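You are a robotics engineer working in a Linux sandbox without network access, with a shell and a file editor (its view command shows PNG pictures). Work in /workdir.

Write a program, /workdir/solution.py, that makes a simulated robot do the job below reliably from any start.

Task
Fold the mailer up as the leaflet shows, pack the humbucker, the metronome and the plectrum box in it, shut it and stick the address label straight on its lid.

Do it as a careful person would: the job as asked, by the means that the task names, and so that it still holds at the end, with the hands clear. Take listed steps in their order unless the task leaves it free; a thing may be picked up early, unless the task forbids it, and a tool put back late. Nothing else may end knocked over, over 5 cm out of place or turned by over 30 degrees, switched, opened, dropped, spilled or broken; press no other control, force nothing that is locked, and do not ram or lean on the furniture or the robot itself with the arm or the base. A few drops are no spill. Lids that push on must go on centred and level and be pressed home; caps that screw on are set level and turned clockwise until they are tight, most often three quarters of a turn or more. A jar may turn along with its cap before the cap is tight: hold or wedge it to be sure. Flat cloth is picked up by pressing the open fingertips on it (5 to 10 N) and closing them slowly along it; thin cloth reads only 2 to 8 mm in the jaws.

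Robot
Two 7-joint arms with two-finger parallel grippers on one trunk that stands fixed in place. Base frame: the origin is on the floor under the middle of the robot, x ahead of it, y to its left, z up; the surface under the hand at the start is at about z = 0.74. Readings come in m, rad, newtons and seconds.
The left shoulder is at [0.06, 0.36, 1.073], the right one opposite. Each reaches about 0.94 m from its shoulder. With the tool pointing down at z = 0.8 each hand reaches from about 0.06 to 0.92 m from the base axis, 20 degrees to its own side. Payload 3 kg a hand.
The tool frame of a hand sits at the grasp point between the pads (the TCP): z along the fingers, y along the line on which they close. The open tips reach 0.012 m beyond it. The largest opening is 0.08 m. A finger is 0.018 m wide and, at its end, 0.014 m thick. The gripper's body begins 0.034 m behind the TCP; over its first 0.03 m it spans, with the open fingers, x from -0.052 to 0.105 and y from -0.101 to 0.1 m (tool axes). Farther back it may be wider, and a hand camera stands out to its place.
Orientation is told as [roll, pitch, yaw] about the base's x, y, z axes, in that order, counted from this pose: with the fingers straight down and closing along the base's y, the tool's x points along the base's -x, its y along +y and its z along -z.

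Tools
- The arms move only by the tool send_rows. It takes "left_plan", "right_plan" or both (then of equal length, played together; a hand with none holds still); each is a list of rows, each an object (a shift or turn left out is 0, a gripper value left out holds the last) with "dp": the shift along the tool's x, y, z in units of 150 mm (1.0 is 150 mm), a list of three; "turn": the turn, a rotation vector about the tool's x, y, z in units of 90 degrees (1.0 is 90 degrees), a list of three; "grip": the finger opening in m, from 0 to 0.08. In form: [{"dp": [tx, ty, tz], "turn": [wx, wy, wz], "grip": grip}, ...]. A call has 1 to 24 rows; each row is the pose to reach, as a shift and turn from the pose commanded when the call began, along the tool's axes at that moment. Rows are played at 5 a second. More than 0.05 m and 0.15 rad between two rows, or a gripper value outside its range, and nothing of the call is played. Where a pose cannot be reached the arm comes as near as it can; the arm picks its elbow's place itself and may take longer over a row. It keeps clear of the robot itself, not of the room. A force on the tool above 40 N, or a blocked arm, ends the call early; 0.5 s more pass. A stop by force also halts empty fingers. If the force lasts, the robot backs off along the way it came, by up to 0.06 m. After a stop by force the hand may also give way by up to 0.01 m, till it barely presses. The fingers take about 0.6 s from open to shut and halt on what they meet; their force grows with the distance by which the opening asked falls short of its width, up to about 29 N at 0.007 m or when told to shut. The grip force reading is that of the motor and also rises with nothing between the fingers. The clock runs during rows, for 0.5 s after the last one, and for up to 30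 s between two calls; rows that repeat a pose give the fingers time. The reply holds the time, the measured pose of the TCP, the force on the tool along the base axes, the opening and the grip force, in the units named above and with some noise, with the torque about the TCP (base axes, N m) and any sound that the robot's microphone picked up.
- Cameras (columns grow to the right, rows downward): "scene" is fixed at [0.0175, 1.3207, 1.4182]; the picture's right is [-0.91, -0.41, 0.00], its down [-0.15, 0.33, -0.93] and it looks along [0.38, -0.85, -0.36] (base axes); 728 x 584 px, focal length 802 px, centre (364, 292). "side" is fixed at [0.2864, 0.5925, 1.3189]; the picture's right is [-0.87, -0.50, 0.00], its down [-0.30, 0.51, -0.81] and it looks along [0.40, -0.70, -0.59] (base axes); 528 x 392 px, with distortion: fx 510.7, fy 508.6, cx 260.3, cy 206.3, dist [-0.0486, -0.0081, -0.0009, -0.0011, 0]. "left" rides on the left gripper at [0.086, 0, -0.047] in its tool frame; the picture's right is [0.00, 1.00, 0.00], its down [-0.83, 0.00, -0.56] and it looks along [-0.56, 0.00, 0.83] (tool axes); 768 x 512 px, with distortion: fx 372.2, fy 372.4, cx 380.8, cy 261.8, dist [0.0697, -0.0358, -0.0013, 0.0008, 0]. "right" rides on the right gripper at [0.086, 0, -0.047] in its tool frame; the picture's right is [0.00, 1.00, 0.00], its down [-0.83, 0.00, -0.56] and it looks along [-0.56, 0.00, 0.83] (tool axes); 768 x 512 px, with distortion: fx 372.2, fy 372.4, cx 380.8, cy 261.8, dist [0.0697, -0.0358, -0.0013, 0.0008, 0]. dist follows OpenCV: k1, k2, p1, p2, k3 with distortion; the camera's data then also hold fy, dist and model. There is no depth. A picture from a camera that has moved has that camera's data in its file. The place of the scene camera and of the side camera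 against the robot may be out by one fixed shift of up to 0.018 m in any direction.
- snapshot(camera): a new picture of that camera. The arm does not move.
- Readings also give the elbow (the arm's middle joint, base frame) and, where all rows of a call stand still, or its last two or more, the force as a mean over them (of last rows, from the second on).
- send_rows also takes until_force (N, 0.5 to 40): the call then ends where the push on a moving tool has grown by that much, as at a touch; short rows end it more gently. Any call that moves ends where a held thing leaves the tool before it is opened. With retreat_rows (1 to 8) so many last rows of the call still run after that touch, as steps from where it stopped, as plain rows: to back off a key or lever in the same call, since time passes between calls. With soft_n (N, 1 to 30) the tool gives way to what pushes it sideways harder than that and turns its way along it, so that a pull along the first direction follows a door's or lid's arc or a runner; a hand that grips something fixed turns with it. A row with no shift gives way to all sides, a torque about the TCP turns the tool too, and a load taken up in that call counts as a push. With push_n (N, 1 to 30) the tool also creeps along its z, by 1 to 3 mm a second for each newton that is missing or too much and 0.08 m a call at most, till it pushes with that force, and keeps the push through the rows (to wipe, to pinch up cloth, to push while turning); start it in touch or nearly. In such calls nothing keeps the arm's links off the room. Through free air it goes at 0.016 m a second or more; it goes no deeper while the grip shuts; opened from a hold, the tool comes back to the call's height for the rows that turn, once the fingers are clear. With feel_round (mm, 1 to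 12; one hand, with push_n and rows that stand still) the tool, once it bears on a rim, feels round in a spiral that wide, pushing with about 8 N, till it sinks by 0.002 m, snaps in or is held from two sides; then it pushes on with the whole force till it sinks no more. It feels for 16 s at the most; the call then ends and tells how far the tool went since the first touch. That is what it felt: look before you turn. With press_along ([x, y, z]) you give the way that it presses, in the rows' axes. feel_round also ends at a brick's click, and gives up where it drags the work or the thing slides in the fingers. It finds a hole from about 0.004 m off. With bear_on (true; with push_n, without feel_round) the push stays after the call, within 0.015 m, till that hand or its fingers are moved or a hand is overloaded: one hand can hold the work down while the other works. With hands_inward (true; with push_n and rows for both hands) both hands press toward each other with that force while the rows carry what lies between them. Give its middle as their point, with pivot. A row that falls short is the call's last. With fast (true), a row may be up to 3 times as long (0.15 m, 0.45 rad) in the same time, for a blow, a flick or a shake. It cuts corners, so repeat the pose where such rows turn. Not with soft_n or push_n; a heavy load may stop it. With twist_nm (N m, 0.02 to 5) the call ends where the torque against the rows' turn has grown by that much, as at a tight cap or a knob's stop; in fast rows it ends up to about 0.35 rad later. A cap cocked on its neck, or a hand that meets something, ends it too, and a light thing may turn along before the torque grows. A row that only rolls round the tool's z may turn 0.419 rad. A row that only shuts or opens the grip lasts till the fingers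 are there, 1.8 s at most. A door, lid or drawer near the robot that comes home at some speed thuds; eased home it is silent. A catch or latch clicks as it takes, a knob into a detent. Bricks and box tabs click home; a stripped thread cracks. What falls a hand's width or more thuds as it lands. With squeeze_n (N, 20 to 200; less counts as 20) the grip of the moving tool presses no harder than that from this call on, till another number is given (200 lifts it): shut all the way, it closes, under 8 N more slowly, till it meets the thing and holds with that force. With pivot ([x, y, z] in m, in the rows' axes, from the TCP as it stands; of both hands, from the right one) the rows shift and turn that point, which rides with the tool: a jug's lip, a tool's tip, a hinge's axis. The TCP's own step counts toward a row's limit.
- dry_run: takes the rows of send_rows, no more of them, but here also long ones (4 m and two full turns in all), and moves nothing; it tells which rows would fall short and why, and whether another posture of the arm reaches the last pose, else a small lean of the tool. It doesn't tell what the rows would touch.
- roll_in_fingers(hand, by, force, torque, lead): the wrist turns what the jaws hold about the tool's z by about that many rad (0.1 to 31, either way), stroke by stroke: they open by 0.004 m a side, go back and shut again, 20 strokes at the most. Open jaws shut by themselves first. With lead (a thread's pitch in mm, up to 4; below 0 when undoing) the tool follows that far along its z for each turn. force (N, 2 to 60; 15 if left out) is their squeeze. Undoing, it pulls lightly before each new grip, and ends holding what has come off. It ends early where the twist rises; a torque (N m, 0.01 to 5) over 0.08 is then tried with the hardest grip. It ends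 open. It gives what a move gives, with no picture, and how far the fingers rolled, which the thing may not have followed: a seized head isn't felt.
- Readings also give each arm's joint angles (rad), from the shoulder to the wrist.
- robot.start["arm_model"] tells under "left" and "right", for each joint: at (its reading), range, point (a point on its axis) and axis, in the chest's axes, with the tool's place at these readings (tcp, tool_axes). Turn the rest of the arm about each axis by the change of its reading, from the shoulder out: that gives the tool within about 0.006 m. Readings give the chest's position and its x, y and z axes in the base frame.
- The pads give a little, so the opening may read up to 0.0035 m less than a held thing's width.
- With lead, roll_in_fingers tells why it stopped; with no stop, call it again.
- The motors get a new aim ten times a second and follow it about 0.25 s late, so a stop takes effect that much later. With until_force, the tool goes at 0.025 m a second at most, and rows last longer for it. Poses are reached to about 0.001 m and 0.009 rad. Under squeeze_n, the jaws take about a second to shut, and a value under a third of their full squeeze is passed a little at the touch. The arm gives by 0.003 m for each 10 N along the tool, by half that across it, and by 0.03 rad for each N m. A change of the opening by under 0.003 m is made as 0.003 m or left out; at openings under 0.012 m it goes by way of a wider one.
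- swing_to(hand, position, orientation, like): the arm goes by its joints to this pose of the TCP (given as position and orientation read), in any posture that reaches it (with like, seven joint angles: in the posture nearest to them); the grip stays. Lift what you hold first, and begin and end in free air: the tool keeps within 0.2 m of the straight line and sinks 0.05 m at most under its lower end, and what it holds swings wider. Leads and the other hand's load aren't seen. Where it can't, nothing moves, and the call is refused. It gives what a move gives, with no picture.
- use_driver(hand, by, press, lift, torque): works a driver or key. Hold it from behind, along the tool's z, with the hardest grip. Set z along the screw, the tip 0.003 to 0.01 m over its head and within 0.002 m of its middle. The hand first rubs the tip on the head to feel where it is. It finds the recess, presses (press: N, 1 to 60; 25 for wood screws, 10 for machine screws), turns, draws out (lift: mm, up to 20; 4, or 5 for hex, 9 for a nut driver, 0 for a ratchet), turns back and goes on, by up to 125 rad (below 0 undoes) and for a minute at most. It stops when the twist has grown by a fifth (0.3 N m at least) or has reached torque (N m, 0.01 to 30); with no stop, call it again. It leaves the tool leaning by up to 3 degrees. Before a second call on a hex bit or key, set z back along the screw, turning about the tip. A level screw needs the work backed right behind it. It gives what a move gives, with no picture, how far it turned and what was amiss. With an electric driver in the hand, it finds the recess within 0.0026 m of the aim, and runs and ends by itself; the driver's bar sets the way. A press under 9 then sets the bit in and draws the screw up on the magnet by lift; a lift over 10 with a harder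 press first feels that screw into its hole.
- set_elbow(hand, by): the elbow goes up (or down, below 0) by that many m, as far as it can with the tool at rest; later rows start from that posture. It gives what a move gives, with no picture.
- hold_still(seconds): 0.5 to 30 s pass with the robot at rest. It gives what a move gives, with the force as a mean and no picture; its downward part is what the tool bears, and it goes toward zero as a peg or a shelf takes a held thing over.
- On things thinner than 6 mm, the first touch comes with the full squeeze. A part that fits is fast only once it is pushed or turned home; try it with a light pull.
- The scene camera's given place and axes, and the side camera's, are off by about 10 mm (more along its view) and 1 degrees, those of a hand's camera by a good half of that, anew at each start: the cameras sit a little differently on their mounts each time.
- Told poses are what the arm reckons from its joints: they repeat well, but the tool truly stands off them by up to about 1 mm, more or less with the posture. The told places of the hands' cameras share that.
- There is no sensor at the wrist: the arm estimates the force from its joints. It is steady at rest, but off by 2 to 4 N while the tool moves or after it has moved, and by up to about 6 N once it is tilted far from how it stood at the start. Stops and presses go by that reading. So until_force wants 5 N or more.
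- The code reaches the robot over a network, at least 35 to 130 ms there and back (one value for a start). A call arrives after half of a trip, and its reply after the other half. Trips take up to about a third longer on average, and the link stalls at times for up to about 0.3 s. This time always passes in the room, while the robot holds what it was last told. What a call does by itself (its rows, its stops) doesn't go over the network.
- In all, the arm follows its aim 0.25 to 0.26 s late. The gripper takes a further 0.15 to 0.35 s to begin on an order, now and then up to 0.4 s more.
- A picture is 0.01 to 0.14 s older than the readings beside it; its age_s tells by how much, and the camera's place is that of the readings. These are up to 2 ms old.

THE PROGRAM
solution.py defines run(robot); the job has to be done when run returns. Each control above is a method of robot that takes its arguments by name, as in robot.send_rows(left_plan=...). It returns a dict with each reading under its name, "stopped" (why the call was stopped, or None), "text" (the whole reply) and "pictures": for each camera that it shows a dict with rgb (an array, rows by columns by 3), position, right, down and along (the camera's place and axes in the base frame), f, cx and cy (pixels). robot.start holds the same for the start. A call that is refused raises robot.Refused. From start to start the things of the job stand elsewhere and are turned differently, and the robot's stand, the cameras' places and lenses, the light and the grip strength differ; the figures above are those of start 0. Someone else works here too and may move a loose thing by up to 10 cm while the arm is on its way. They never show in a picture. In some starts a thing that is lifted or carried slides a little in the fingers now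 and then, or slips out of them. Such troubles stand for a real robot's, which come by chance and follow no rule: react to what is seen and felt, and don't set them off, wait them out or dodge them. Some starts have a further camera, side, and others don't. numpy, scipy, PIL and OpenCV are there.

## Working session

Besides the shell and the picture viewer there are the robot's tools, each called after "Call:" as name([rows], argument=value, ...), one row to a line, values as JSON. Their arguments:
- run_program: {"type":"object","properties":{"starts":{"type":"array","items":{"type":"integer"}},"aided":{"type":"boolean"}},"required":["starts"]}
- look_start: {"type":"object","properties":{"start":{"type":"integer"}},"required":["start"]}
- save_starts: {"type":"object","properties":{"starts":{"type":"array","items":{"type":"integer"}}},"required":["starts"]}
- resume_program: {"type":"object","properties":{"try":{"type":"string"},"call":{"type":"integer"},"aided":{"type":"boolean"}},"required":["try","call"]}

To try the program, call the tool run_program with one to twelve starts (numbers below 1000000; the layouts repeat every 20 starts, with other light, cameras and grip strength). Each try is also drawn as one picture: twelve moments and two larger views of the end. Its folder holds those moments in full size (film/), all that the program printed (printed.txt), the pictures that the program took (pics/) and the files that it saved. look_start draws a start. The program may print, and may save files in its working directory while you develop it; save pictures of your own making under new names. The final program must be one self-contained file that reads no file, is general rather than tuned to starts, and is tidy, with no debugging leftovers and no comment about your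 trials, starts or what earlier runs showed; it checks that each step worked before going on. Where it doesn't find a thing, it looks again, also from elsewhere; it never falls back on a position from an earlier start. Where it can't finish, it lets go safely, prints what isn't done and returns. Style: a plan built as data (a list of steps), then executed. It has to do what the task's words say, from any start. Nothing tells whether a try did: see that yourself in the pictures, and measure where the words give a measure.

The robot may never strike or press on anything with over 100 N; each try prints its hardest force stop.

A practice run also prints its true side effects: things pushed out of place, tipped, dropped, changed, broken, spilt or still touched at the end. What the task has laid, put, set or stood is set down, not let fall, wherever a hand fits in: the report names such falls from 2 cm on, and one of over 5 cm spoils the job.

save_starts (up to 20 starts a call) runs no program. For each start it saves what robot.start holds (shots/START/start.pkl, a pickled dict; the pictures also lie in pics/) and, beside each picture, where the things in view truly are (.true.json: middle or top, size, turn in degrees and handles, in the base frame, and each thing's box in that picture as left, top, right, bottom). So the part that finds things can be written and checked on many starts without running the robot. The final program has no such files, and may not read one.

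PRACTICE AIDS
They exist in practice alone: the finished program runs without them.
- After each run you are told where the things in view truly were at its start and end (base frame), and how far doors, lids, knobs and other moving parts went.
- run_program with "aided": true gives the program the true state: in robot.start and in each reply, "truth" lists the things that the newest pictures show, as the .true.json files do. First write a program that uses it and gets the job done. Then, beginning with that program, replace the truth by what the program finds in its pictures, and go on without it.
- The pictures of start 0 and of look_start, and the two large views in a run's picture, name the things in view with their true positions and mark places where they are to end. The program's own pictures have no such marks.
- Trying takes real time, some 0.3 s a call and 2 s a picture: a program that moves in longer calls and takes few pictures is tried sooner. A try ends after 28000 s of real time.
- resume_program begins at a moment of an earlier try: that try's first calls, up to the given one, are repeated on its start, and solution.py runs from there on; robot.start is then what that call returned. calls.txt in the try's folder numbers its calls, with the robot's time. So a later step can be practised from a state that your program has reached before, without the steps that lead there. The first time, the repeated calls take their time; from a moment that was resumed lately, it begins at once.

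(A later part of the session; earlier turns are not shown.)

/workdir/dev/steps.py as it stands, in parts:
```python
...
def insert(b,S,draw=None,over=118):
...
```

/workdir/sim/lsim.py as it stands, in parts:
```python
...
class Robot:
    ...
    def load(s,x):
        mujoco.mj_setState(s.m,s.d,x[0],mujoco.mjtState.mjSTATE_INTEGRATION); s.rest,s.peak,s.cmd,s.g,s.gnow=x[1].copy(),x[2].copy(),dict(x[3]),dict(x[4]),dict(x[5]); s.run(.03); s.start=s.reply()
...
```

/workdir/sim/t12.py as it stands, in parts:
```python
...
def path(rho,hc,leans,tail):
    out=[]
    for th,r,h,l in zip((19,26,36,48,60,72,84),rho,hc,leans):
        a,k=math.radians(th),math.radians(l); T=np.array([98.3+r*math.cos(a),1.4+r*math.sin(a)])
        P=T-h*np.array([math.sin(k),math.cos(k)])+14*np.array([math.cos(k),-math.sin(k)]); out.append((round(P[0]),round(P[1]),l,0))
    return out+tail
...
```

```bash
cd /workdir; cat dev/steps.py
```

```text
def cs(a): return V(math.cos(d2r(a)),math.sin(d2r(a)))
def blend(table,x):
    t=np.array(table,float); return [np.interp(x,t[:,0],c) for c in t[:,1:].T]
class Side:
    """box frame as seen from one of its ends: u counts towards that end"""
    def __init__(s,F,sign): s.F=F; s.s=sign; s.hand='right' if sign>0 else 'left'; s.other='left' if sign>0 else 'right'
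    def R(s,cam,lean=0,to=0): return s.F.R(cam,lean,to) if s.s>0 else s.F.R(180-cam,lean,180-to)
    def at(s,pt,cam,lean=0,to=0,y=0,x=0,g=None,back=0):
        p=s.F.at((s.s*pt[0],pt[1],pt[2]),s.R(cam,lean,to),(x,s.s*y,12+back))
        return p if g is None else p+(g/1000,)
def swivel(pose,c,w):
    Q=Rot.from_rotvec(w).as_matrix(); return (c+Q@(pose[0]-c),Q@pose[1])+tuple(pose[2:])
def pinch_pose(S,wall=90,g=None,back=0,h=31,down=0):
    p=S.at((-63,-51.5,1.4+h-down),180,22,180,g=g,back=back)
    return swivel(p,S.F.W(0,-51.5,1.4),S.F.M[:,0]*d2r(90-wall))
def front_ear(b,S,top=148,dwell=3):
    def at(a,off=0,z=27):
        d=cs(a); n=V(d[1],-d[0]); c=V(95,-51.5)+31*d+n*(1.4+off+7*abs(n[0])+9*abs(n[1]))
        return S.at((*c,z),-90,y=47,g=80)
    b.move(**{S.hand:[at(0,8,90),at(0,8)]+[at(a) for a in np.linspace(0,top,10)]})
    b.wait(dwell); b.show('front ear top')
    b.move(**{S.hand:[at(a) for a in np.linspace(top,75,4)[1:]]+[at(75,6,90)]}); b.show('front ear')
BACK_EAR=[(0,0,36,0,80,40,26,14),(30,-15,36,6,80,38,26,12),(55,-45,30,19,60,37,28,10),(75,-75,24,22,25,36,29,8),(100,-90,24,20,10,36,29,8),(150,-90,24,21,10,36,29,10)]
def back_ear(b,S,wall=80,top=145,dwell=6,draw=None):
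    up=V(0,*cs(wall)); inn=V(0,*cs(wall+90))
    def at(a,d=(0,0,0),back=0):
        cam,lu,lv,g,r,h,off=blend(BACK_EAR,a); c,s=cs(a)
        return S.at(V(95,51.5,1.4)+(V(c,0,0)+inn*s)*r+up*h+(V(s,0,0)-inn*c)*off+d,cam,math.hypot(lu,lv),math.degrees(math.atan2(-lv,lu)),y=g/2+7,g=g,back=back)
    b.swing(S.hand,*at(0,(35,0,90))); b.move(**{S.hand:[at(0,(35,10,0)),at(0,(0,10,0))]}); draw and draw('be0')
    for a0,a1 in((0,45),(45,100),(100,top)):
        b.move(**{S.hand:[at(a) for a in np.linspace(a0,a1,4)[1:]]}); draw and draw(f'be{a1}'); b.show(f'back ear {a1}'); b.where(S.hand)
    b.wait(dwell); b.show('back ear top')
    b.move(**{S.hand:[at(100),at(85),at(85,(15,0,0)),at(85,(15,0,0),70)]}); b.show('back ear')
    b.swing(S.hand,*S.at((200,-20,130),-90,10,0,g=0))
ROLL=[(209,16,26,0),(198,27,32,0),(182,41,39,0),(165,56,45,0),(147,69,48,10),(130,77,50,45),(116,76,50,60),(100,74,50,55),(84,74,47,48),(71,74,45,42),(62,60,25,42),(63,45,10,38),(70,30,0,30),(80,22,0,20)]
def roll_pose(S,u,z,lean,g,du=0,dz=0):
    """u, z: the pad's edge of the inner fingertip"""
    return S.at((u+du,np.interp(lean,(5,25),(-20,-28)),z+dz),-90,lean,0,y=g/2,g=g)
def roll(b,S,draw=None,far=212,tip=6,wall=85):
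    F=S.F; held=pinch_pose(S); pivot=F.W(-S.s*far,0,0); path=[roll_pose(S,*r) for r in ROLL]
    tipped=swivel(pinch_pose(S,wall),pivot,-S.s*F.M[:,1]*d2r(tip))
    b.move(**{S.other:[tipped],S.hand:[roll_pose(S,*ROLL[0],25,80)]}); b.show('tipped')
    b.move(**{S.hand:[roll_pose(S,*ROLL[0],25)]}); draw and draw('under')
    b.move(**{S.other:[tipped,held,pinch_pose(S,down=5)],S.hand:[path[0],path[1],path[1]]},step=0.008); b.show('lifted'); draw and draw('lifted')
    for k in range(2,len(path)):
        b.move(**{S.hand:[path[k]]},step=0.012); b.show(f'fold {k}'); draw and draw(f'f{k}')
def astride(S,z,g,lean=0,du=0):
    """fingers either side of the double wall, the outer one on its face; z is the height of the palm"""
    pose=S.at((99.7-max(g,9.7)/2+du,-20,z-46),-90,g=g)
    return swivel(pose,S.F.W(S.s*95,0,35),-S.s*S.F.M[:,1]*d2r(lean))
def seat(b,S,say=None):
    b.move(**{S.hand:[roll_pose(S,u,z,0,105-u) for u,z in((72,22),(68,15),(76,16),(80,18),(84,20),(88,22),(91,23))]},step=0.003); b.show('pushed out')
    b.move(**{S.hand:[astride(S,69,11),astride(S,55,11),astride(S,52,11)]},step=0.003); b.show('palm')
    return b.clicks
def square_up(b,S,wall=82,say=None):
    T=Side(S.F,-S.s); H=S.other
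    def go(*a,**k):
        r=b.move(**{S.hand:[astride(S,*a,**k)]*2},step=0.003); b.show(f'astride {a}'); say and say()
        return 'click' in r['text']
    go(63,16); go(56,16); unpinch(b,S)
    b.move(**{H:[lid_at(T,(150,150,190)),lid_pose(T,62,110),lid_pose(T,62,40),lid_pose(T,76,40)]}); b.show('behind'); say and say()
    b.move(**{H:[lid_pose(T,100,40)]},step=0.01); b.show('pushed'); say and say()
    go(56,0); go(52,0,lean=2)
    b.move(**{H:[lid_pose(T,76,40),lid_pose(T,76,110),station(T)]}); b.show('lid free'); say and say()
    pinch(b,S,wall,down=2,end=92); say and say()
    return go(51,12) or go(51,0) or go(50,12)
def unpinch(b,S):
    b.move(**{S.other:[pinch_pose(S)]}); b.grip(S.other,0.03)
    b.move(**{S.other:[pinch_pose(S,80,g=30),pinch_pose(S,80,g=30,back=90)]}); b.swing(S.other,*station(Side(S.F,-S.s)))
def leave(b,S,F2):
    b.move(**{S.hand:[astride(S,60,12),astride(S,60,30,du=8),astride(S,150,30,du=8)]}); b.swing(S.hand,*station(Side(F2,S.s))); b.show('left it')
def slide(b,S,F2):
    b.move(**{S.other:[pinch_pose(S,down=-1),pinch_pose(Side(F2,S.s),down=-1),pinch_pose(Side(F2,S.s))]},step=0.015); b.show('slid')

def bear(b,hand,at,force=28,high=70,drag=(0,0,0)):
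    """at(z) is the pose that is z above touch"""
    low=at(-5); low=(low[0]+V(*drag)/1000,)+low[1:]
    b.move(**{hand:[at(high),at(4)]}); b.move(**{hand:[at(0),low]},step=0.003)
    b.move(**{hand:[low]*3},push_n=force,bear_on=True,press_along=[float(x) for x in low[1].T@V(0,0,-1)]); b.cmd[hand]=low[:2]
def unbear(b,hand,at,high=70):
    b.move(**{hand:[at(20)]}); b.wait(0.5); b.sync(hand); b.move(**{hand:[at(high)]})
def base_hold(S): return lambda z: S.at((-52,-4,2.8+z),-90,22,90,x=-9,g=78)
def flap_hold(S): return lambda z: S.at((-183,0,2.8+z),180,10,180,x=9,g=68)
def wall_pose(S,a,lean=28,d=14,extra=0):
    o,z=sweep(a,53,lean,d); p=S.at((30,-51.5-o-extra,z),90,lean,-90,x=9,y=-47,g=80); return p
def wall_hover(S): return S.at((35,-118,40),90,28,-90,x=9,y=-47,g=80)
def wall_side(S): return S.at((85,-100,90),90,28,-90,x=9,y=-47,g=80)
def wall_turn(S):
    p,R,g=S.at((160,-90,130),90,28,-90,x=9,y=-47,g=80); p[0]=max(p[0],0.38); return p,R,g
def station(S,cam=0):
    p,R=S.at((190,0,150),cam); p[0]=max(p[0],0.40); return p,R,0.08
def lid_at(S,pt): return S.at(pt,-80,55,10,y=-40,g=80)
def lid_pose(S,a,u=64,r=170): return lid_at(S,(u,*(V(51.5,1.4)+r*cs(a)+13*cs(a-90))))
def lever_pose(S,z): return S.at((-50,-96,2.8+z),-90,x=-9,g=30)
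def raise_back(b,S,top=64,edge=75,draw=None):
    b.move(**{S.other:[lever_pose(S,60),lever_pose(S,4)],S.hand:[lid_at(S,(140,140,170)),lid_at(S,(108,218,130))]})
    b.move(**{S.other:[lever_pose(S,-(96-edge)*math.tan(d2r(15))-1.5)]},step=0.002); angles(b,'lever'); print(b.T.get('mailer tuck flap',{}).get('centre'))
    b.move(**{S.hand:[lid_at(S,(108,218,34)),lid_at(S,(62,218,34)),lid_pose(S,17)]}); draw and draw('under')
    b.move(**{S.other:[lever_pose(S,0),lever_pose(S,3),lever_pose(S,50)]}); b.show('propped')
    bear(b,S.other,base_hold(S),drag=(-2,0,0),high=55); b.show('held'); b.where(S.other)
    b.move(**{S.hand:[lid_pose(S,a) for a in np.linspace(19,top+8,7)[1:]]}); angles(b,'bw top'); draw and draw('bw')
    b.move(**{S.hand:[lid_pose(S,a) for a in(50,35,22)]+[lid_pose(S,22,104),lid_at(S,(150,180,170)),station(S)]}); b.show('bw')
def crease_front(b,S,dwell=10,draw=None):
    b.swing(S.hand,*wall_turn(S)); b.move(**{S.hand:[wall_side(S),wall_hover(S),wall_pose(S,-4,extra=14)]})
    b.move(**{S.hand:[wall_pose(S,a) for a in np.linspace(-4,143,16)]}); b.wait(dwell); b.show('fw top'); b.where(S.hand); b.where(S.other); draw and draw('fw2')
    b.move(**{S.hand:[wall_pose(S,a) for a in np.linspace(143,68,5)[1:]]+[wall_pose(S,68,extra=25),wall_hover(S),wall_side(S),wall_turn(S)]}); b.show('fw')
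    b.swing(S.hand,*station(S))
def crease_back(b,S,dwell=25,draw=None):
    b.move(**{S.hand:[lid_at(S,(130,180,170)),lid_pose(S,20,104),lid_pose(S,20),lid_pose(S,29)]})
    unbear(b,S.other,base_hold(S)); b.show('let go')
    bear(b,S.other,flap_hold(S)); b.show('held')
    b.move(**{S.hand:[lid_pose(S,a) for a in np.linspace(29,152,15)[1:]]}); b.wait(dwell); angles(b,'bw top'); draw and draw('bw2')
    b.move(**{S.hand:[lid_pose(S,a) for a in np.linspace(152,78,9)[1:]]+[lid_pose(S,78,104),station(S)]}); angles(b,'bw')
    unbear(b,S.other,flap_hold(S),90); angles(b,'free')

def cage_poses(x,y,yaw,z,gap=1.5):
    G=Frame(V(x,y,0.74),rz(yaw)); R=G.R(-90)
    return dict(left=G.at((-156.2-gap,61.8+gap,z),R)+(0,),right=G.at((156.2+gap,-61.8-gap,z),R)+(0,))
def cage(b,P,Q):
    def go(*poses,**kw): b.move(left=[p['left'] for p in poses],right=[p['right'] for p in poses],**kw)
    go(cage_poses(*P,60,6)); go(cage_poses(*P,5,6)); go(cage_poses(*P,0.7,6),cage_poses(*P,0.7),step=0.003)
    go(*[cage_poses(*(np.array(P)*(1-t)+np.array(Q)*t),0.7) for t in np.linspace(0,1,6)[1:]],step=0.008)
    go(cage_poses(*Q,0.7,5),cage_poses(*Q,70,5)); angles(b,'caged')
def pinch(b,S,wall=80,down=5,end=90):
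    b.swing(S.other,*pinch_pose(S,wall,g=30,back=90),fam='C')
    b.move(**{S.other:[pinch_pose(S,wall,g=30,back=40),pinch_pose(S,wall,g=30,back=2)]})
    b.grip(S.other,0); b.show('pinched'); b.where(S.other)
    b.move(**{S.other:[pinch_pose(S,end),pinch_pose(S,end,down=down)]}); b.show('upright'); b.where(S.other)
def grasp_R(h,yaw):
    """tool down, closing across a thing whose long side points along yaw"""
    k=1 if h=='right' else -1; return rz(k*((k*yaw+60)%180-60))@DOWN
def shift_item(b,h,name,x,y,yaw):
    t=b.T[name]; p=V(*t['centre'][:2],0.757); R=grasp_R(h,t['yaw']); q=V(x,y,0.757); Q=grasp_R(h,yaw); up=V(0,0,0.03)
    b.move(**{h:[(V(*b.cmd[h][0][:2],0.97),b.cmd[h][1]),(V(*p[:2],0.97),R,0.07),(p+2*up,R),(p,R)]},step=0.045); b.grip(h,0); b.where(h)
    b.move(**{h:[(p+up,R),(q+up,Q),(q+V(0,0,.001),Q)]}); b.grip(h,0.06); b.move(**{h:[(V(x,y,0.97),Q)]},step=0.045)

def pack_item(b,F,name,u):
    h='left'; t=b.T[name]; R=grasp_R(h,t['yaw']); off=9 if name=='humbucker' else 8
    p=V(*t['centre'][:2],0.761)+R[:,0]*off/1000; up=V(0,0,0.07); at=lambda v,z:F.at((u,v,z),F.R(-90))
    b.move(left=[(V(*b.cmd[h][0][:2],0.97),b.cmd[h][1]),(V(*p[:2],0.97),R,0.06),(p+up/2,R),(p,R)],step=0.045); b.grip(h,0); b.where(h)
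    b.move(left=[(p+up,R),F.at((-260,F.loc(p)[1],79),F.R(-90)),F.at((-260,-30,79),F.R(-90)),at(-30,79),at(-5,72),at(-5,25)],step=0.04); b.move(left=[at(-5,12.2)],step=0.004); b.show('set '+name)
    b.grip(h,b.r['left_gripper_width']+0.006); b.move(left=[at(-5,30),at(-30,79),F.at((-260,-30,150),F.R(-90))])
def spread(b,F):
    at=lambda v,z,g:F.at((0,v,z),F.R(-90))+(g/1000,)
    b.move(left=[at(-30,90,0),at(-3,40,0),at(-3,13,0)]); b.move(left=[at(-3,13,g) for g in(12,22,30,35,39,39,33)]); b.move(left=[at(-3,40,33),at(-30,79,33),F.at((-260,-30,150),F.R(-90))]); b.show('spread')
def tuck_hold(S,v=50,g=None,back=0,down=0):
    return S.at((4,v,172-down),180,28,180,g=g,back=back)
def hold_tuck(b,S):
    H=S.other
    b.swing(H,*tuck_hold(S,43,50,70),fam='C'); b.move(**{H:[tuck_hold(S,45,50)]}); b.move(**{H:[tuck_hold(S,51.5,0)]*5}); b.show('tuck pinched'); b.where(H)
    low=tuck_hold(S,51.5,down=4); b.move(**{H:[low]},step=0.002); b.move(**{H:[low]*8},push_n=24,bear_on=True,press_along=[float(x) for x in low[1].T@V(0,0,-1)]); b.show('pressed')
def free_tuck(b,S):
    H=S.other; b.move(**{H:[tuck_hold(S,51.5,30,down=-12)]*3}); b.sync(H); b.move(**{H:[tuck_hold(S,49,40,70)]}); b.swing(H,*station(Side(S.F,-S.s)))
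WING=(-68,62,-24)
def wing_pose(S,a,gap=0,d=33,h=57):
    R=S.R(*WING); e=cs(-a); n=V(-e[1],e[0],0); c=V(87+d*e[0],51.5+d*e[1],54.3+h)
    m=(S.F.M.T@R).T@(n*V(S.s,1,1)); reach=9*abs(m[0])+14*abs(m[1])+max(18*m[2],0)
    return S.at(c+n*(1.4+gap+reach),*WING,g=0)
def fold_wing(b,S,top=152,dwell=6,draw=None):
    b.swing(S.hand,*S.at((170,60,170),*WING,g=0),fam='C')
    b.move(**{S.hand:[wing_pose(S,0,12,45,90),wing_pose(S,0,12)]}); draw and draw('w0')
    for a0,a1 in((0,30),(30,60),(60,100),(100,top)):
        b.move(**{S.hand:[wing_pose(S,a) for a in np.linspace(a0,a1,5)[1:]]}); b.show(f'wing {a1}'); draw and draw(f'w{a1}')
    b.wait(dwell); b.show('wing top'); b.where(S.hand)
    b.move(**{S.hand:[wing_pose(S,a) for a in np.linspace(top,80,5)[1:]]+[wing_pose(S,80,20),wing_pose(S,80,40,h=110)]}); b.show('wing'); b.swing(S.hand,*station(S))
def lid_point(lam,r,out=0):
    """point r along the lid from its hinge and out above its mid plane, the lid closed by lam"""
    e=cs(90+lam); return V(51.5,54.3)+r*e+out*V(e[1],-e[0])
def wall_hold(S): return lambda z: S.at((-95.5-max(z-4,0)*.7,0,55.6+z),0,76,180,x=-9,g=68)
def fork(S,vz,lean,g,finger=0,u=0,back=0):
    """closing across the lid's edge; finger +1 aims the pad of the finger behind, -1 of the one in front"""
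    return S.at((u,*vz),0,lean,-90,y=-finger*g/2,g=g,back=back)
def on_tuck(T,s,out=0,lam=4): return lid_point(lam,99.7)+s*cs(90+T+lam)+out*cs(T+lam)
def fold_tuck(b,S,draw=None):
    H=S.hand; on=on_tuck
    b.move(**{H:[fork(S,(0,260),0,50,u=190),fork(S,(42,240),0,50),fork(S,(45,158),0,50)]},step=0.045); b.move(**{H:[fork(S,(51,158),0,0)]*5}); b.show('tuck pinched'); b.where(H)
    b.move(**{H:[fork(S,on(T,2,0,min(T/2,9))-(0,2.5),T+min(T/2,9),0) for T in np.linspace(0,51,8)]}); b.wait(2); b.show('tuck turned'); draw and draw('t65'); b.where(H)
    b.move(**{H:[fork(S,on(T,2,0,l)-(0,1),T+l,0) for T,l in((38,6),(26,2.5))]}); b.move(**{H:[fork(S,on(28,4,0,2),30,30)]*3+[fork(S,on(28,62,0,2),30,30)]}); b.show('tuck free'); b.where(H)
def ridge(S,lam,T,s,r,gap=0):
    """one fingertip s along the tuck flap, the other r along the lid"""
    A=on_tuck(T,s,1.4,lam); B=lid_point(lam,r,1.4+gap); d=B-A
    return fork(S,A,math.degrees(math.atan2(d[1],d[0])),np.hypot(*d),-1)
def hold_box(b,S):
    H=S.other; b.move(**{H:[S.at((-260,0,230),0)]},step=0.045); b.swing(H,*S.at((-230,0,200),0,76,180,g=68),fam='C'); bear(b,H,wall_hold(S),22,50); b.show('held'); b.where(H)
def shut(b,S,draw=None,top=100,over=118):
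    H=S.hand
    def tips(T,up=0): return fork(S,on_tuck(T,46,0,1)+(0,1.4+up+14*max(0,math.tan(d2r(T-90)))),0,0)
    b.move(**{H:[tips(27,15)]*2}); draw and draw('t above'); b.move(**{H:[tips(27,-4)]},step=0.004); b.show('on edge')
    for a0,a1 in((27,50),(50,top)):
        b.move(**{H:[tips(T,-np.interp(T,(27,90),(5,1))) for T in np.linspace(a0,a1,7)[1:]]}); b.show(f'tuck {a1}'); draw and draw(f't{a1}')
    b.move(**{H:[tips(80),tips(60),tips(50,10),fork(S,(66,200),0,80,1),fork(S,(66,146),0,80,1)]}); b.show('tuck half')
    insert(b,S,draw,over)
def insert(b,S,draw=None,over=118):
    H=S.hand
    b.move(**{H:[fork(S,lid_point(a,88,1.4),-a/2,80,1) for a in np.linspace(0,52,7)]}); b.show('lid 50'); draw and draw('l50'); b.where(H)
    b.move(**{H:[fork(S,lid_point(52,88,1.4),-26,42,1)]*3})
    for lam,T,s,r,gap in((52,56,29,86,0),(52,80,29,76,3),(53,100,29,68,4),(55,over,29,64,4),(60,over,29,64,4),(66,over-1,29,64,4),(70,over-3,28,66,3),(73,over-8,25,68,0),(77,100,20,70,0),(80,85,15,72,0)):
        b.move(**{H:[ridge(S,lam,T,s,r,gap)]},step=0.006); b.show(f'lid {lam} {T}'); draw and draw(f'l{lam}')
    b.where(H)
    for lam,r in((82,73),(88,76),(91,80)):
        b.move(**{H:[fork(S,lid_point(lam,r,1.4),np.interp(lam,(80,88),(8,0)),60,1)]},step=0.005); b.show(f'lid {lam}')
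    draw and draw('shut'); b.wait(5); b.show('held shut'); b.move(**{H:[fork(S,(-28,70),0,60,1),fork(S,(-28,130),0,60,1)]},step=0.01); b.wait(3); b.show('let go')
```

```bash
cd /workdir; for f in e19 e22 e23 e24 e25 e26 e27 e28 e32 e33 e34; do echo "--- $f"; cat dev/$f.py; done; ls shots/1 shots/1/pics; cat last.sh; cat dev/camutil.py dev/mont.py
```

```text
--- e19
def run_(robot):
    b=Bot(robot); t0=time.time(); b.lenient=1
    b.T['humbucker']={'centre':[0.586,0.333],'yaw':125}; b.T['metronome']={'centre':[0.635,0.218],'yaw':26}
    shift_item(b,'left','metronome',0.75,0.17,0); shift_item(b,'left','humbucker',0.75,0.25,0)
    F=Frame(V(0.534,0.019,0.74),rz(-89)); S=Side(F,-1)
    b.swing('left',*station(S)); angles(b,'parked')
    pinch(b,S); angles(b,'pinch',('scene','left'))
    front_ear(b,S); angles(b,'fe',('left',))
    back_ear(b,S,wall=80); angles(b,'be',('left','scene'))
    roll(b,S,draw=lambda t: angles(b,t,('scene',)))
    angles(b,'end',('right','left','scene'))
    print('real',time.time()-t0)
--- e22
def run_(robot):
    b=Bot(robot); b.lenient=1
    F=Frame(V(0.535,0.0195,0.74),rz(-89)); S=Side(F,-1); T=Side(F,1)
    p,R=b.cmd['left']
    b.grip('right',0.03); b.show('let go'); b.by('right',[0,-0.03,0.12])
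    b.swing('right',*station(T))
    b.move(right=[lid_at(T,(150,150,190)),lid_pose(T,62,110),lid_pose(T,62),lid_pose(T,76)]); angles(b,'behind',('scene','right'))
    b.move(left=[(p+V(0,0,0.001),R,0.014)]); angles(b,'eased',('scene','right')); b.where('left')
    for a in(88,96,102):
        b.move(right=[lid_pose(T,a)]); angles(b,f'push {a}',('scene','right'))
    r=b.grip('left',0); angles(b,'shut',('scene','right','left')); b.where('left'); print(r['text'])
    b.grip('left',0.013)
    for z in(26,23,21,19):
        r=b.move(left=[(F.W(-94.5,-20,z),R)],step=0.003); b.show(f'down {z}'); print(F.loc(b.pose('left')[0]),r.get('sound'))
        if b.force('left')[2]>22: break
    b.grip('left',0); b.show('shut'); b.where('left')
    b.grip('left',0.03); b.show('open'); b.by('left',[0,0,0.09]); angles(b,'end',('left','scene','right'))
    b.move(right=[lid_pose(T,70),lid_pose(T,70,110),station(T)]); angles(b,'end',('left','scene','right'))
--- e23
def run_(robot):
    b=Bot(robot); b.lenient=1
    F=Frame(V(0.535,0.0195,0.74),rz(-89)); S=Side(F,-1); T=Side(F,1)
    p,R=b.cmd['left']
    def say(tag,cams=('scene','right')):
        angles(b,tag,cams); print('      L',F.loc(b.pose('left')[0]).round(1),b.r['left_gripper_width'])
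    def go(z,g):
        r=b.move(left=[(F.W(-94.8,-20,z),R,g)],step=0.003)
        if r.get('sound'): print('SOUND',r['sound'])
    go(27,0.014); go(20,0.014); say('palm')
    b.grip('right',0.03); b.by('right',[0,-0.03,0.12])
    b.swing('right',*station(T))
    b.move(right=[lid_at(T,(150,150,190)),lid_pose(T,62,110),lid_pose(T,62),lid_pose(T,76)]); say('behind')
    for a in(88,96,101):
        b.move(right=[lid_pose(T,a)]); say(f'push {a}')
    go(20,0); say('shut')
    go(17,0); say('press')
    b.move(right=[lid_pose(T,70),lid_pose(T,70,110),station(T)]); say('lid free')
    b.swing('right',*pinch_pose(S,81,g=30,back=90),fam='C')
    b.move(right=[pinch_pose(S,81,g=30,back=40),pinch_pose(S,81,g=30,back=2)]); b.grip('right',0); say('pinched')
    for w in(86,90,93):
        b.move(right=[pinch_pose(S,w,down=2)]); say(f'fw {w}')
    go(15,0); say('press')
    go(16,0.012); say('eased'); go(14,0.012); say('press')
    go(16,0.03); say('open'); b.by('left',[0,0,0.09]); angles(b,'end',('left','scene','right'))
--- e24
def run_(robot):
    b=Bot(robot); b.lenient=1
    F=Frame(V(0.535,0.0195,0.74),rz(-89)); S=Side(F,-1); T=Side(F,1)
    p,R=b.cmd['left']; b.snap('scene'); b.snap('right')
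    def say(tag,cams=()):
        angles(b,tag,cams); a=np.array(b.T['mailer left back ear']['axis']); print('      L',F.loc(b.pose('left')[0]).round(1),b.r['left_gripper_width'],'BW',round(math.degrees(math.atan2(abs(a[2]),a[0]*np.sign(a[2]))),1))
    def go(z,g,u=-94.8,lean=0):
        q=swivel((F.W(u,-20,z),R,g),F.W(-95,0,40),F.M[:,1]*d2r(lean))
        r=b.move(left=[q],step=0.003)
    go(27,0.012); go(19,0.012); say('palm')
    for i in range(3):
        go(19,0); say('shut'); go(19,0.012); say('eased')
    for i in range(3):
        go(19,0.012,-92); say('in'); go(19,0.012,-98); say('out')
    for i in range(2):
        go(19,0.012,lean=5); say('lean+'); go(19,0.012,lean=-5); say('lean-')
    go(19,0.012); b.wait(10); say('wait')
    go(19,0); b.wait(10); say('wait shut')
    go(19,0.012); say('eased')
--- e25
def run_(robot):
    b=Bot(robot); b.lenient=1
    F=Frame(V(0.535,0.0205,0.74),rz(-89)); S=Side(F,-1); T=Side(F,1)
    p,R=b.cmd['left']; b.snap('scene'); b.snap('right')
    def say(tag,cams=()):
        angles(b,tag,cams); a=np.array(b.T['mailer left back ear']['axis']); print('      L',F.loc(b.pose('left')[0]).round(1),b.r['left_gripper_width'],'BW',round(math.degrees(math.atan2(abs(a[2]),a[0]*np.sign(a[2]))),1))
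    def go(z,g,du=0):
        r=b.move(left=[(F.W(-99.7+max(g,9.7)/2+du,-20,z),R,g/1000)]*2,step=0.004)
        return 'click' in r['text']
    go(28,13)
    for i in range(8):
        go(20-i*.3,26); say('wide')
        if go(20-i*.3,0): break
        say('shut')
        if go(20-i*.3,12): break
        say('eased')
    say('end')
--- e26
def run_(robot):
    b=Bot(robot); F=Frame(V(.535,0.02,.74),rz(-90)); S=Side(F,-1); b.lenient=1
    b.cmd['right']=pinch_pose(S,92,down=2)[:2] if 0 else b.cmd['right']
    F2=Frame(V(.535,0.13,.74),rz(-90))
    leave(b,S,F2); slide(b,S,F2); S=Side(F2,-1); unpinch(b,S); angles(b,'free'); S=Side(F2,1)
    pinch(b,S,82,down=6); angles(b,'pinch'); front_ear(b,S); angles(b,'fe'); back_ear(b,S,wall=87); angles(b,'be')
    roll(b,S,far=100,tip=9); angles(b,'rolled'); print(seat(b,S)); angles(b,'seated')
--- e27
def run_(robot):
    b=Bot(robot); F=Frame(V(.535,0.13,.74),rz(-90)); S=Side(F,1); b.lenient=1; b.cmd['left']=(b.cmd['left'][0]-V(0,0,0),b.cmd['left'][1])
    def go(u,z,lean=0):
        r=b.move(right=[roll_pose(S,u,z,lean,105-u)],step=0.003); b.show(f'{u} {z}')
    for a in ((72,22),(68,15),(76,16),(80,18),(84,20),(88,22),(91,23)): go(*a)
    for a in ((69,11),(60,11),(55,11),(52,11)):
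        r=b.move(right=[astride(S,*a)]*2,step=0.003); b.show(f'astride {a}')
        if b.clicks: break
    angles(b,'seated')
--- e28
def run_(robot):
    b=Bot(robot); F=Frame(V(.536,0.131,.74),rz(-90)); S=Side(F,1); b.lenient=1; F2=Frame(V(.535,0.08,.74),rz(-90))
    b.move(right=[astride(S,55,11),astride(S,52,11)],step=0.003); angles(b,'palm')
    b.move(right=[astride(S,51,11)]*3,step=0.003); b.wait(2); angles(b,'palm')
    leave(b,S,F2); angles(b,'left'); slide(b,S,F2); S=Side(F2,1); unpinch(b,S); angles(b,'free'); F=F2
    b.to('right',[.45,-.25,1.0])
    def items():
        b.snap('scene'); print([(n,F.loc(b.T[n]['centre']).round(1),b.T[n]['yaw'],b.T[n].get('tilt')) for n in('metronome','plectrum box','humbucker') if n in b.fresh])
    b.to('left',[.62,.3,1.0]); b.snap('left'); items()
    pack_item(b,F,'metronome',-41); pack_item(b,F,'plectrum box',41); spread(b,F); pack_item(b,F,'humbucker',0)
    b.to('left',[.47,.08,1.0]); b.snap('left'); items(); b.show('packed')
--- e32
def run_(robot):
    b=Bot(robot); F=Frame(V(.536,0.078,.74),rz(-90)); b.lenient=1
    b.snap('scene')
    spread(b,F); pack_item(b,F,'humbucker',0)
    b.to('left',[.45,.3,1.0])
    for k in(-1,1):
        S=Side(F,k); b.swing(S.hand,*station(S)); hold_tuck(b,S)
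        fold_wing(b,S); free_tuck(b,S); angles(b,'wing done')
    print([(n,F.loc(b.T[n]['centre']).round(1),b.T[n]['yaw']) for n in('metronome','plectrum box','humbucker')])
    F=Frame(V(*b.T['mailer']['centre'][:2],.74),rz(b.T['mailer']['yaw'])); S=Side(F,1)
    hold_box(b,S); angles(b,'held'); fold_tuck(b,S); shut(b,S); unbear(b,'left',wall_hold(S),60); angles(b,'end')
--- e33
def run_(robot):
    b=Bot(robot); F=Frame(V(.535,0.081,.74),rz(-90)); b.lenient=1; S=Side(F,1); b.cmd['left']=wall_hold(S)(-5)[:2]
    insert(b,S); unbear(b,'left',wall_hold(S),60); angles(b,'end')
--- e34
def run_(robot):
    b=Bot(robot); b.lenient=1
    b.to('left',[.5,.33,1.0]); b.to('right',[.45,-.2,1.0]); 
    L=Frame(V(.647,-.33,.74),rz(-109))
    b.swing('right',*L.at((0,-10,170),L.R(-90))); b.snap('right'); print(b.T['address label']); print([ (n,t) for n,t in b.T.items() if 'feed' in n or 'label' in n])
    b.to('right',*L.at((0,-10,110),L.R(-90))); b.snap('right')
    b.to('right',*L.at((0,-70,120),L.R(-90)));
    b.to('right',*L.at((0,-70,110),L.R(-90,25,-90))); b.snap('right')
    b.to('right',*L.at((-60,-70,130),L.R(-90)));b.to('right',*L.at((-90,-30,110),L.R(-150,15,-170))); b.snap('right')
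shots/1:
pics
start.pkl

shots/1/pics:
000_left.json
000_left.png
000_left.true.json
000_right.json
000_right.png
000_right.true.json
000_scene.json
000_scene.png
000_scene.true.json
000_side.json
000_side.png
000_side.true.json
d=$(ls -d runs/* | sort -V | tail -1); echo $d; grep -v '^ *$' $d/printed.txt | cut -c1-${1:-220}
import json,numpy as np,cv2
def load(path):
    c=json.load(open(path[:-4]+'.json'))
    for k in ['position','right','down','along']: c[k]=np.array(c[k])
    c['rgb']=cv2.imread(path)[:,:,::-1].copy()
    return c
def project(c,P):
    d=np.asarray(P,float)-c['position']
    z=d@c['along'];x=d@c['right']/z;y=d@c['down']/z
    if 'dist' in c:
        k1,k2,p1,p2,k3=c['dist'];r2=x*x+y*y
        g=1+k1*r2+k2*r2*r2+k3*r2**3
        x,y=x*g+2*p1*x*y+p2*(r2+2*x*x),y*g+p1*(r2+2*y*y)+2*p2*x*y
    return np.stack([c['f']*x+c['cx'],c.get('fy',c['f'])*y+c['cy']],-1)
def rect(c,o,ex,ey,xr,yr,res):
    xs=np.arange(xr[0],xr[1],res);ys=np.arange(yr[1],yr[0],-res)
    X,Y=np.meshgrid(xs,ys)
    P=np.array(o)+X[...,None]*ex+Y[...,None]*ey
    uv=project(c,P).astype(np.float32)
    return cv2.remap(c['rgb'],uv[...,0],uv[...,1],cv2.INTER_CUBIC)
import cv2,numpy as np,sys,glob
# usage: mont.py out cols scale files...
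out,cols,sc=sys.argv[1],int(sys.argv[2]),float(sys.argv[3])
ims=[]
for f in sys.argv[4:]:
    im=cv2.imread(f)
    if f.endswith('_right.png') or f.endswith('_left.png'): im=im[::-1,::-1].copy()
    im=cv2.resize(im,None,fx=sc,fy=sc,interpolation=cv2.INTER_AREA if sc<1 else cv2.INTER_CUBIC)
    cv2.putText(im,f.split('/')[-1][:-4],(4,16),0,0.5,(0,255,255),1)
    ims.append(im)
H=max(i.shape[0] for i in ims);W=max(i.shape[1] for i in ims)
rows=-(-len(ims)//cols)
M=np.zeros((rows*H,cols*W,3),np.uint8)
for k,i in enumerate(ims): M[k//cols*H:k//cols*H+i.shape[0],k%cols*W:k%cols*W+i.shape[1]]=i
cv2.imwrite(out,M)
```

```bash
cd /workdir; ls runs/051_start1 runs/051_start1/pics | head -40; cat runs/051_start1/printed.txt | cut -c1-400 | head -30; python3 -c "
import json,glob
t=json.load(open(glob.glob('shots/1/pics/*scene*.true.json')[0]))
for x in t if isinstance(t,list) else t.values(): print(str(x)[:400])
"
```

```text
runs/051_start1:
calls.txt
film
film.png
pics
printed.txt
solution.py

runs/051_start1/pics:
441_scene.json
441_scene.png
447_right.json
447_right.png
449_right.json
449_right.png
452_right.json
452_right.png
455_right.json
455_right.png
    right [0.637, -0.327, 0.9217] [ -0.2   0.3 -18.9] cmd err [-0.5 -0.3 -0.3] w 0.0596 q [0.187, 0.288, -0.133, 2.103, 0.054, 0.759, 0.351]
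{'name': 'address label', 'centre': [0.647, -0.33, 0.816], 'size': [0.08, 0.06, 0.0], 'yaw': -109.0, 'tilt': 0, 'foot_top_z': [0.815, 0.816]}
[('address label', {'name': 'address label', 'centre': [0.647, -0.33, 0.816], 'size': [0.08, 0.06, 0.0], 'yaw': -109.0, 'tilt': 0, 'foot_top_z': [0.815, 0.816]}), ('label feeder', {'name': 'label feeder', 'centre': [0.697, -0.347, 0.777], 'size': [0.12, 0.118, 0.075], 'yaw': -109.0, 'tilt': 0, 'foot_top_z': [0.74, 0.815]})]


                                                                                                                                                                                                                                                                                                                                                                                                                
0.0
[{'name': 'mailer', 'centre': [0.521, -0.018, 0.741], 'size': [0.196, 0.103, 0.003], 'yaw': -91.0, 'tilt': 0, 'foot_top_z': [0.74, 0.743], 'box': [351, 337, 497, 405]}, {'name': 'humbucker', 'centre': [0.586, 0.333, 0.75], 'size': [0.084, 0.038, 0.021], 'yaw': 125.0, 'tilt': 0, 'foot_top_z': [0.74, 0.761], 'box': [164, 441, 219, 508]}, {'name': 'mailer inside', 'top': [0.525, -0.018, 0.743], 'size
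```

```bash
cd /workdir; python3 dev/mont.py v/a.png 2 1 runs/051_start1/pics/447_right.png runs/051_start1/pics/449_right.png runs/051_start1/pics/452_right.png runs/051_start1/pics/455_right.png
python3 - <<'E'
import json,glob,sys,numpy as np,cv2
sys.path.insert(0,'dev')
from camutil import *
for s in range(20):
    for cam in('scene','side','left','right'):
        t=json.load(open(f'shots/{s}/pics/000_{cam}.true.json'))
        t=t if isinstance(t,list) else [v for v in t.values() if isinstance(v,list)][0]
        for x in t:
            if x['name']=='leaflet': print(s,cam,x['centre'],x['yaw'],x['box'])
E
```

```text
6 scene [0.876, 0.048, 0.873] -99.0 [22, 182, 265, 416]
6 side [0.876, 0.048, 0.873] -99.0 [26, 194, 148, 403]
6 left [0.876, 0.048, 0.873] -99.0 [-15, 349, 352, 524]
6 right [0.876, 0.048, 0.873] -99.0 [305, 231, 779, 524]
12 scene [0.86, -0.06, 0.873] -93.0 [0, 110, 237, 380]
12 side [0.86, -0.06, 0.873] -93.0 [120, 104, 208, 258]
12 left [0.86, -0.06, 0.873] -93.0 [-16, 253, 313, 524]
12 right [0.86, -0.06, 0.873] -93.0 [287, 270, 779, 524]
15 scene [0.776, -0.106, 0.873] -101.0 [121, 139, 343, 358]
15 side [0.776, -0.106, 0.873] -101.0 [116, 131, 184, 267]
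15 left [0.776, -0.106, 0.873] -101.0 [-16, 238, 164, 522]
15 right [0.776, -0.106, 0.873] -101.0 [236, 148, 779, 525]
19 scene [0.782, 0.07, 0.873] -86.0 [0, 120, 298, 422]
19 side [0.782, 0.07, 0.873] -86.0 [65, 95, 171, 289]
19 left [0.782, 0.07, 0.873] -86.0 [-16, 284, 357, 524]
19 right [0.782, 0.07, 0.873] -86.0 [390, 161, 779, 524]
```

View /workdir/v/a.png

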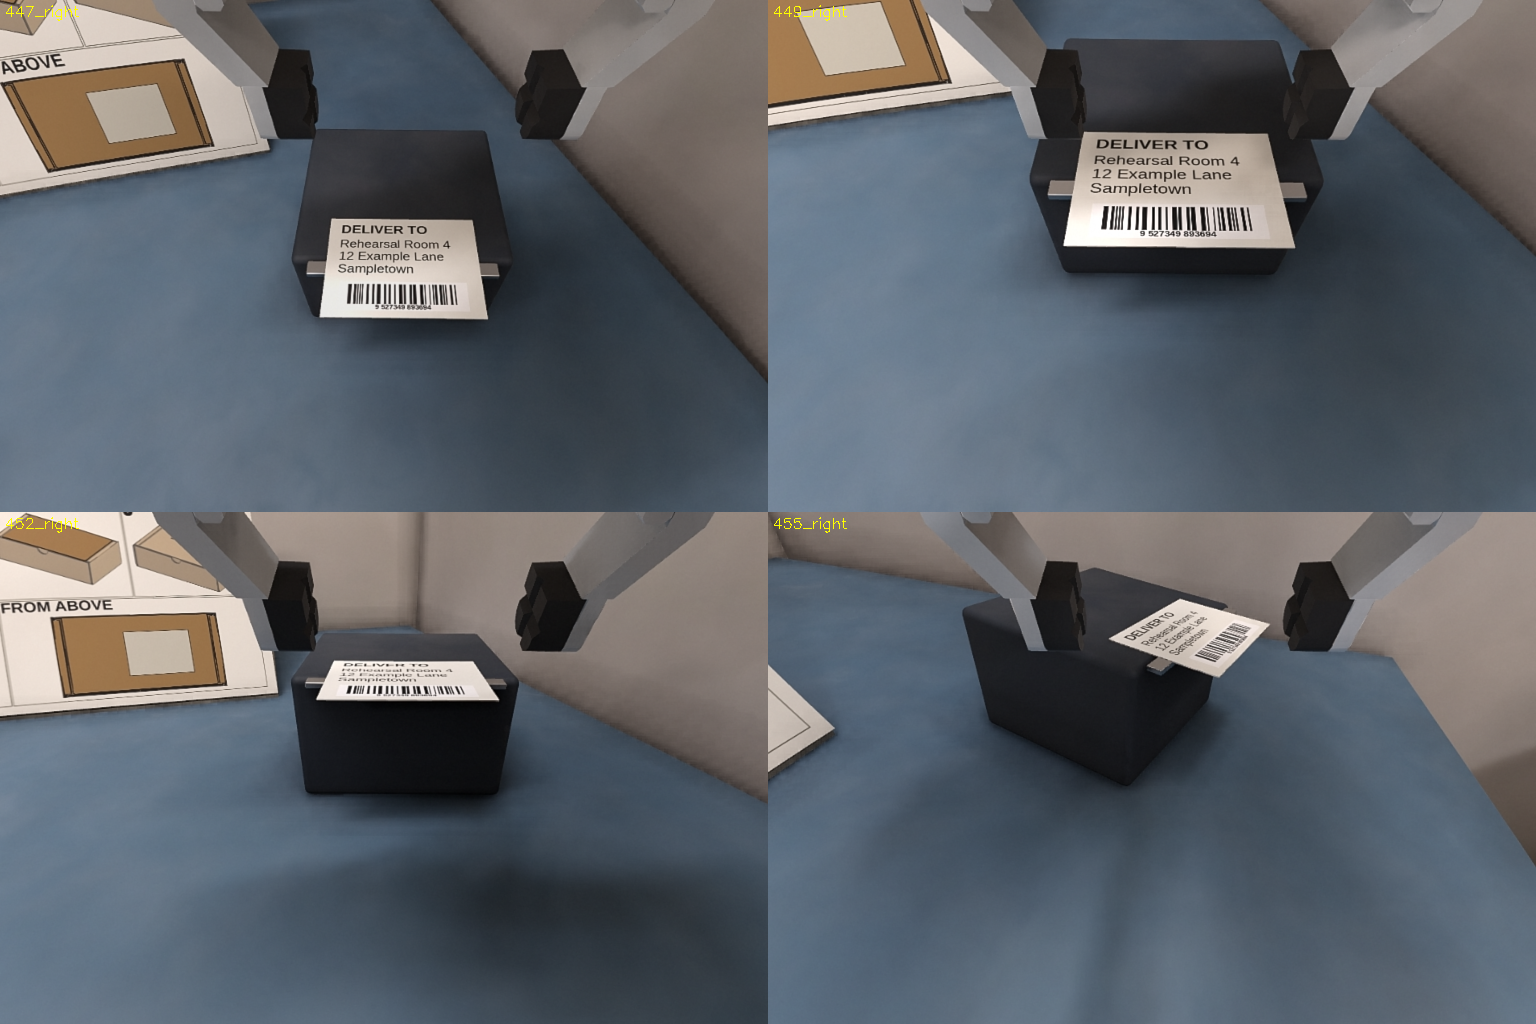

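```bash
cd /workdir; python3 - <<'E'
import json,glob,sys,numpy as np,cv2
sys.path.insert(0,'dev')
from camutil import *
ims=[]
for s in range(20):
    im=cv2.imread(f'shots/{s}/pics/000_right.png')[::-1,::-1][:260,:]
    im=cv2.resize(im,None,fx=.5,fy=.5,interpolation=cv2.INTER_AREA).copy(); cv2.putText(im,str(s),(340,120),0,.6,(0,255,255),1); ims.append(im)
cv2.imwrite('v/a.png',np.vstack([np.hstack(ims[i:i+4]) for i in range(0,20,4)]))
ims=[]
for s in range(20):
    im=cv2.imread(f'shots/{s}/pics/000_scene.png')[100:420,:380].copy(); cv2.putText(im,str(s),(340,20),0,.6,(0,255,255),1); ims.append(im)
cv2.imwrite('v/b.png',np.vstack([np.hstack(ims[i:i+5]) for i in range(0,20,5)]))
E
```

```text
(no output)
```

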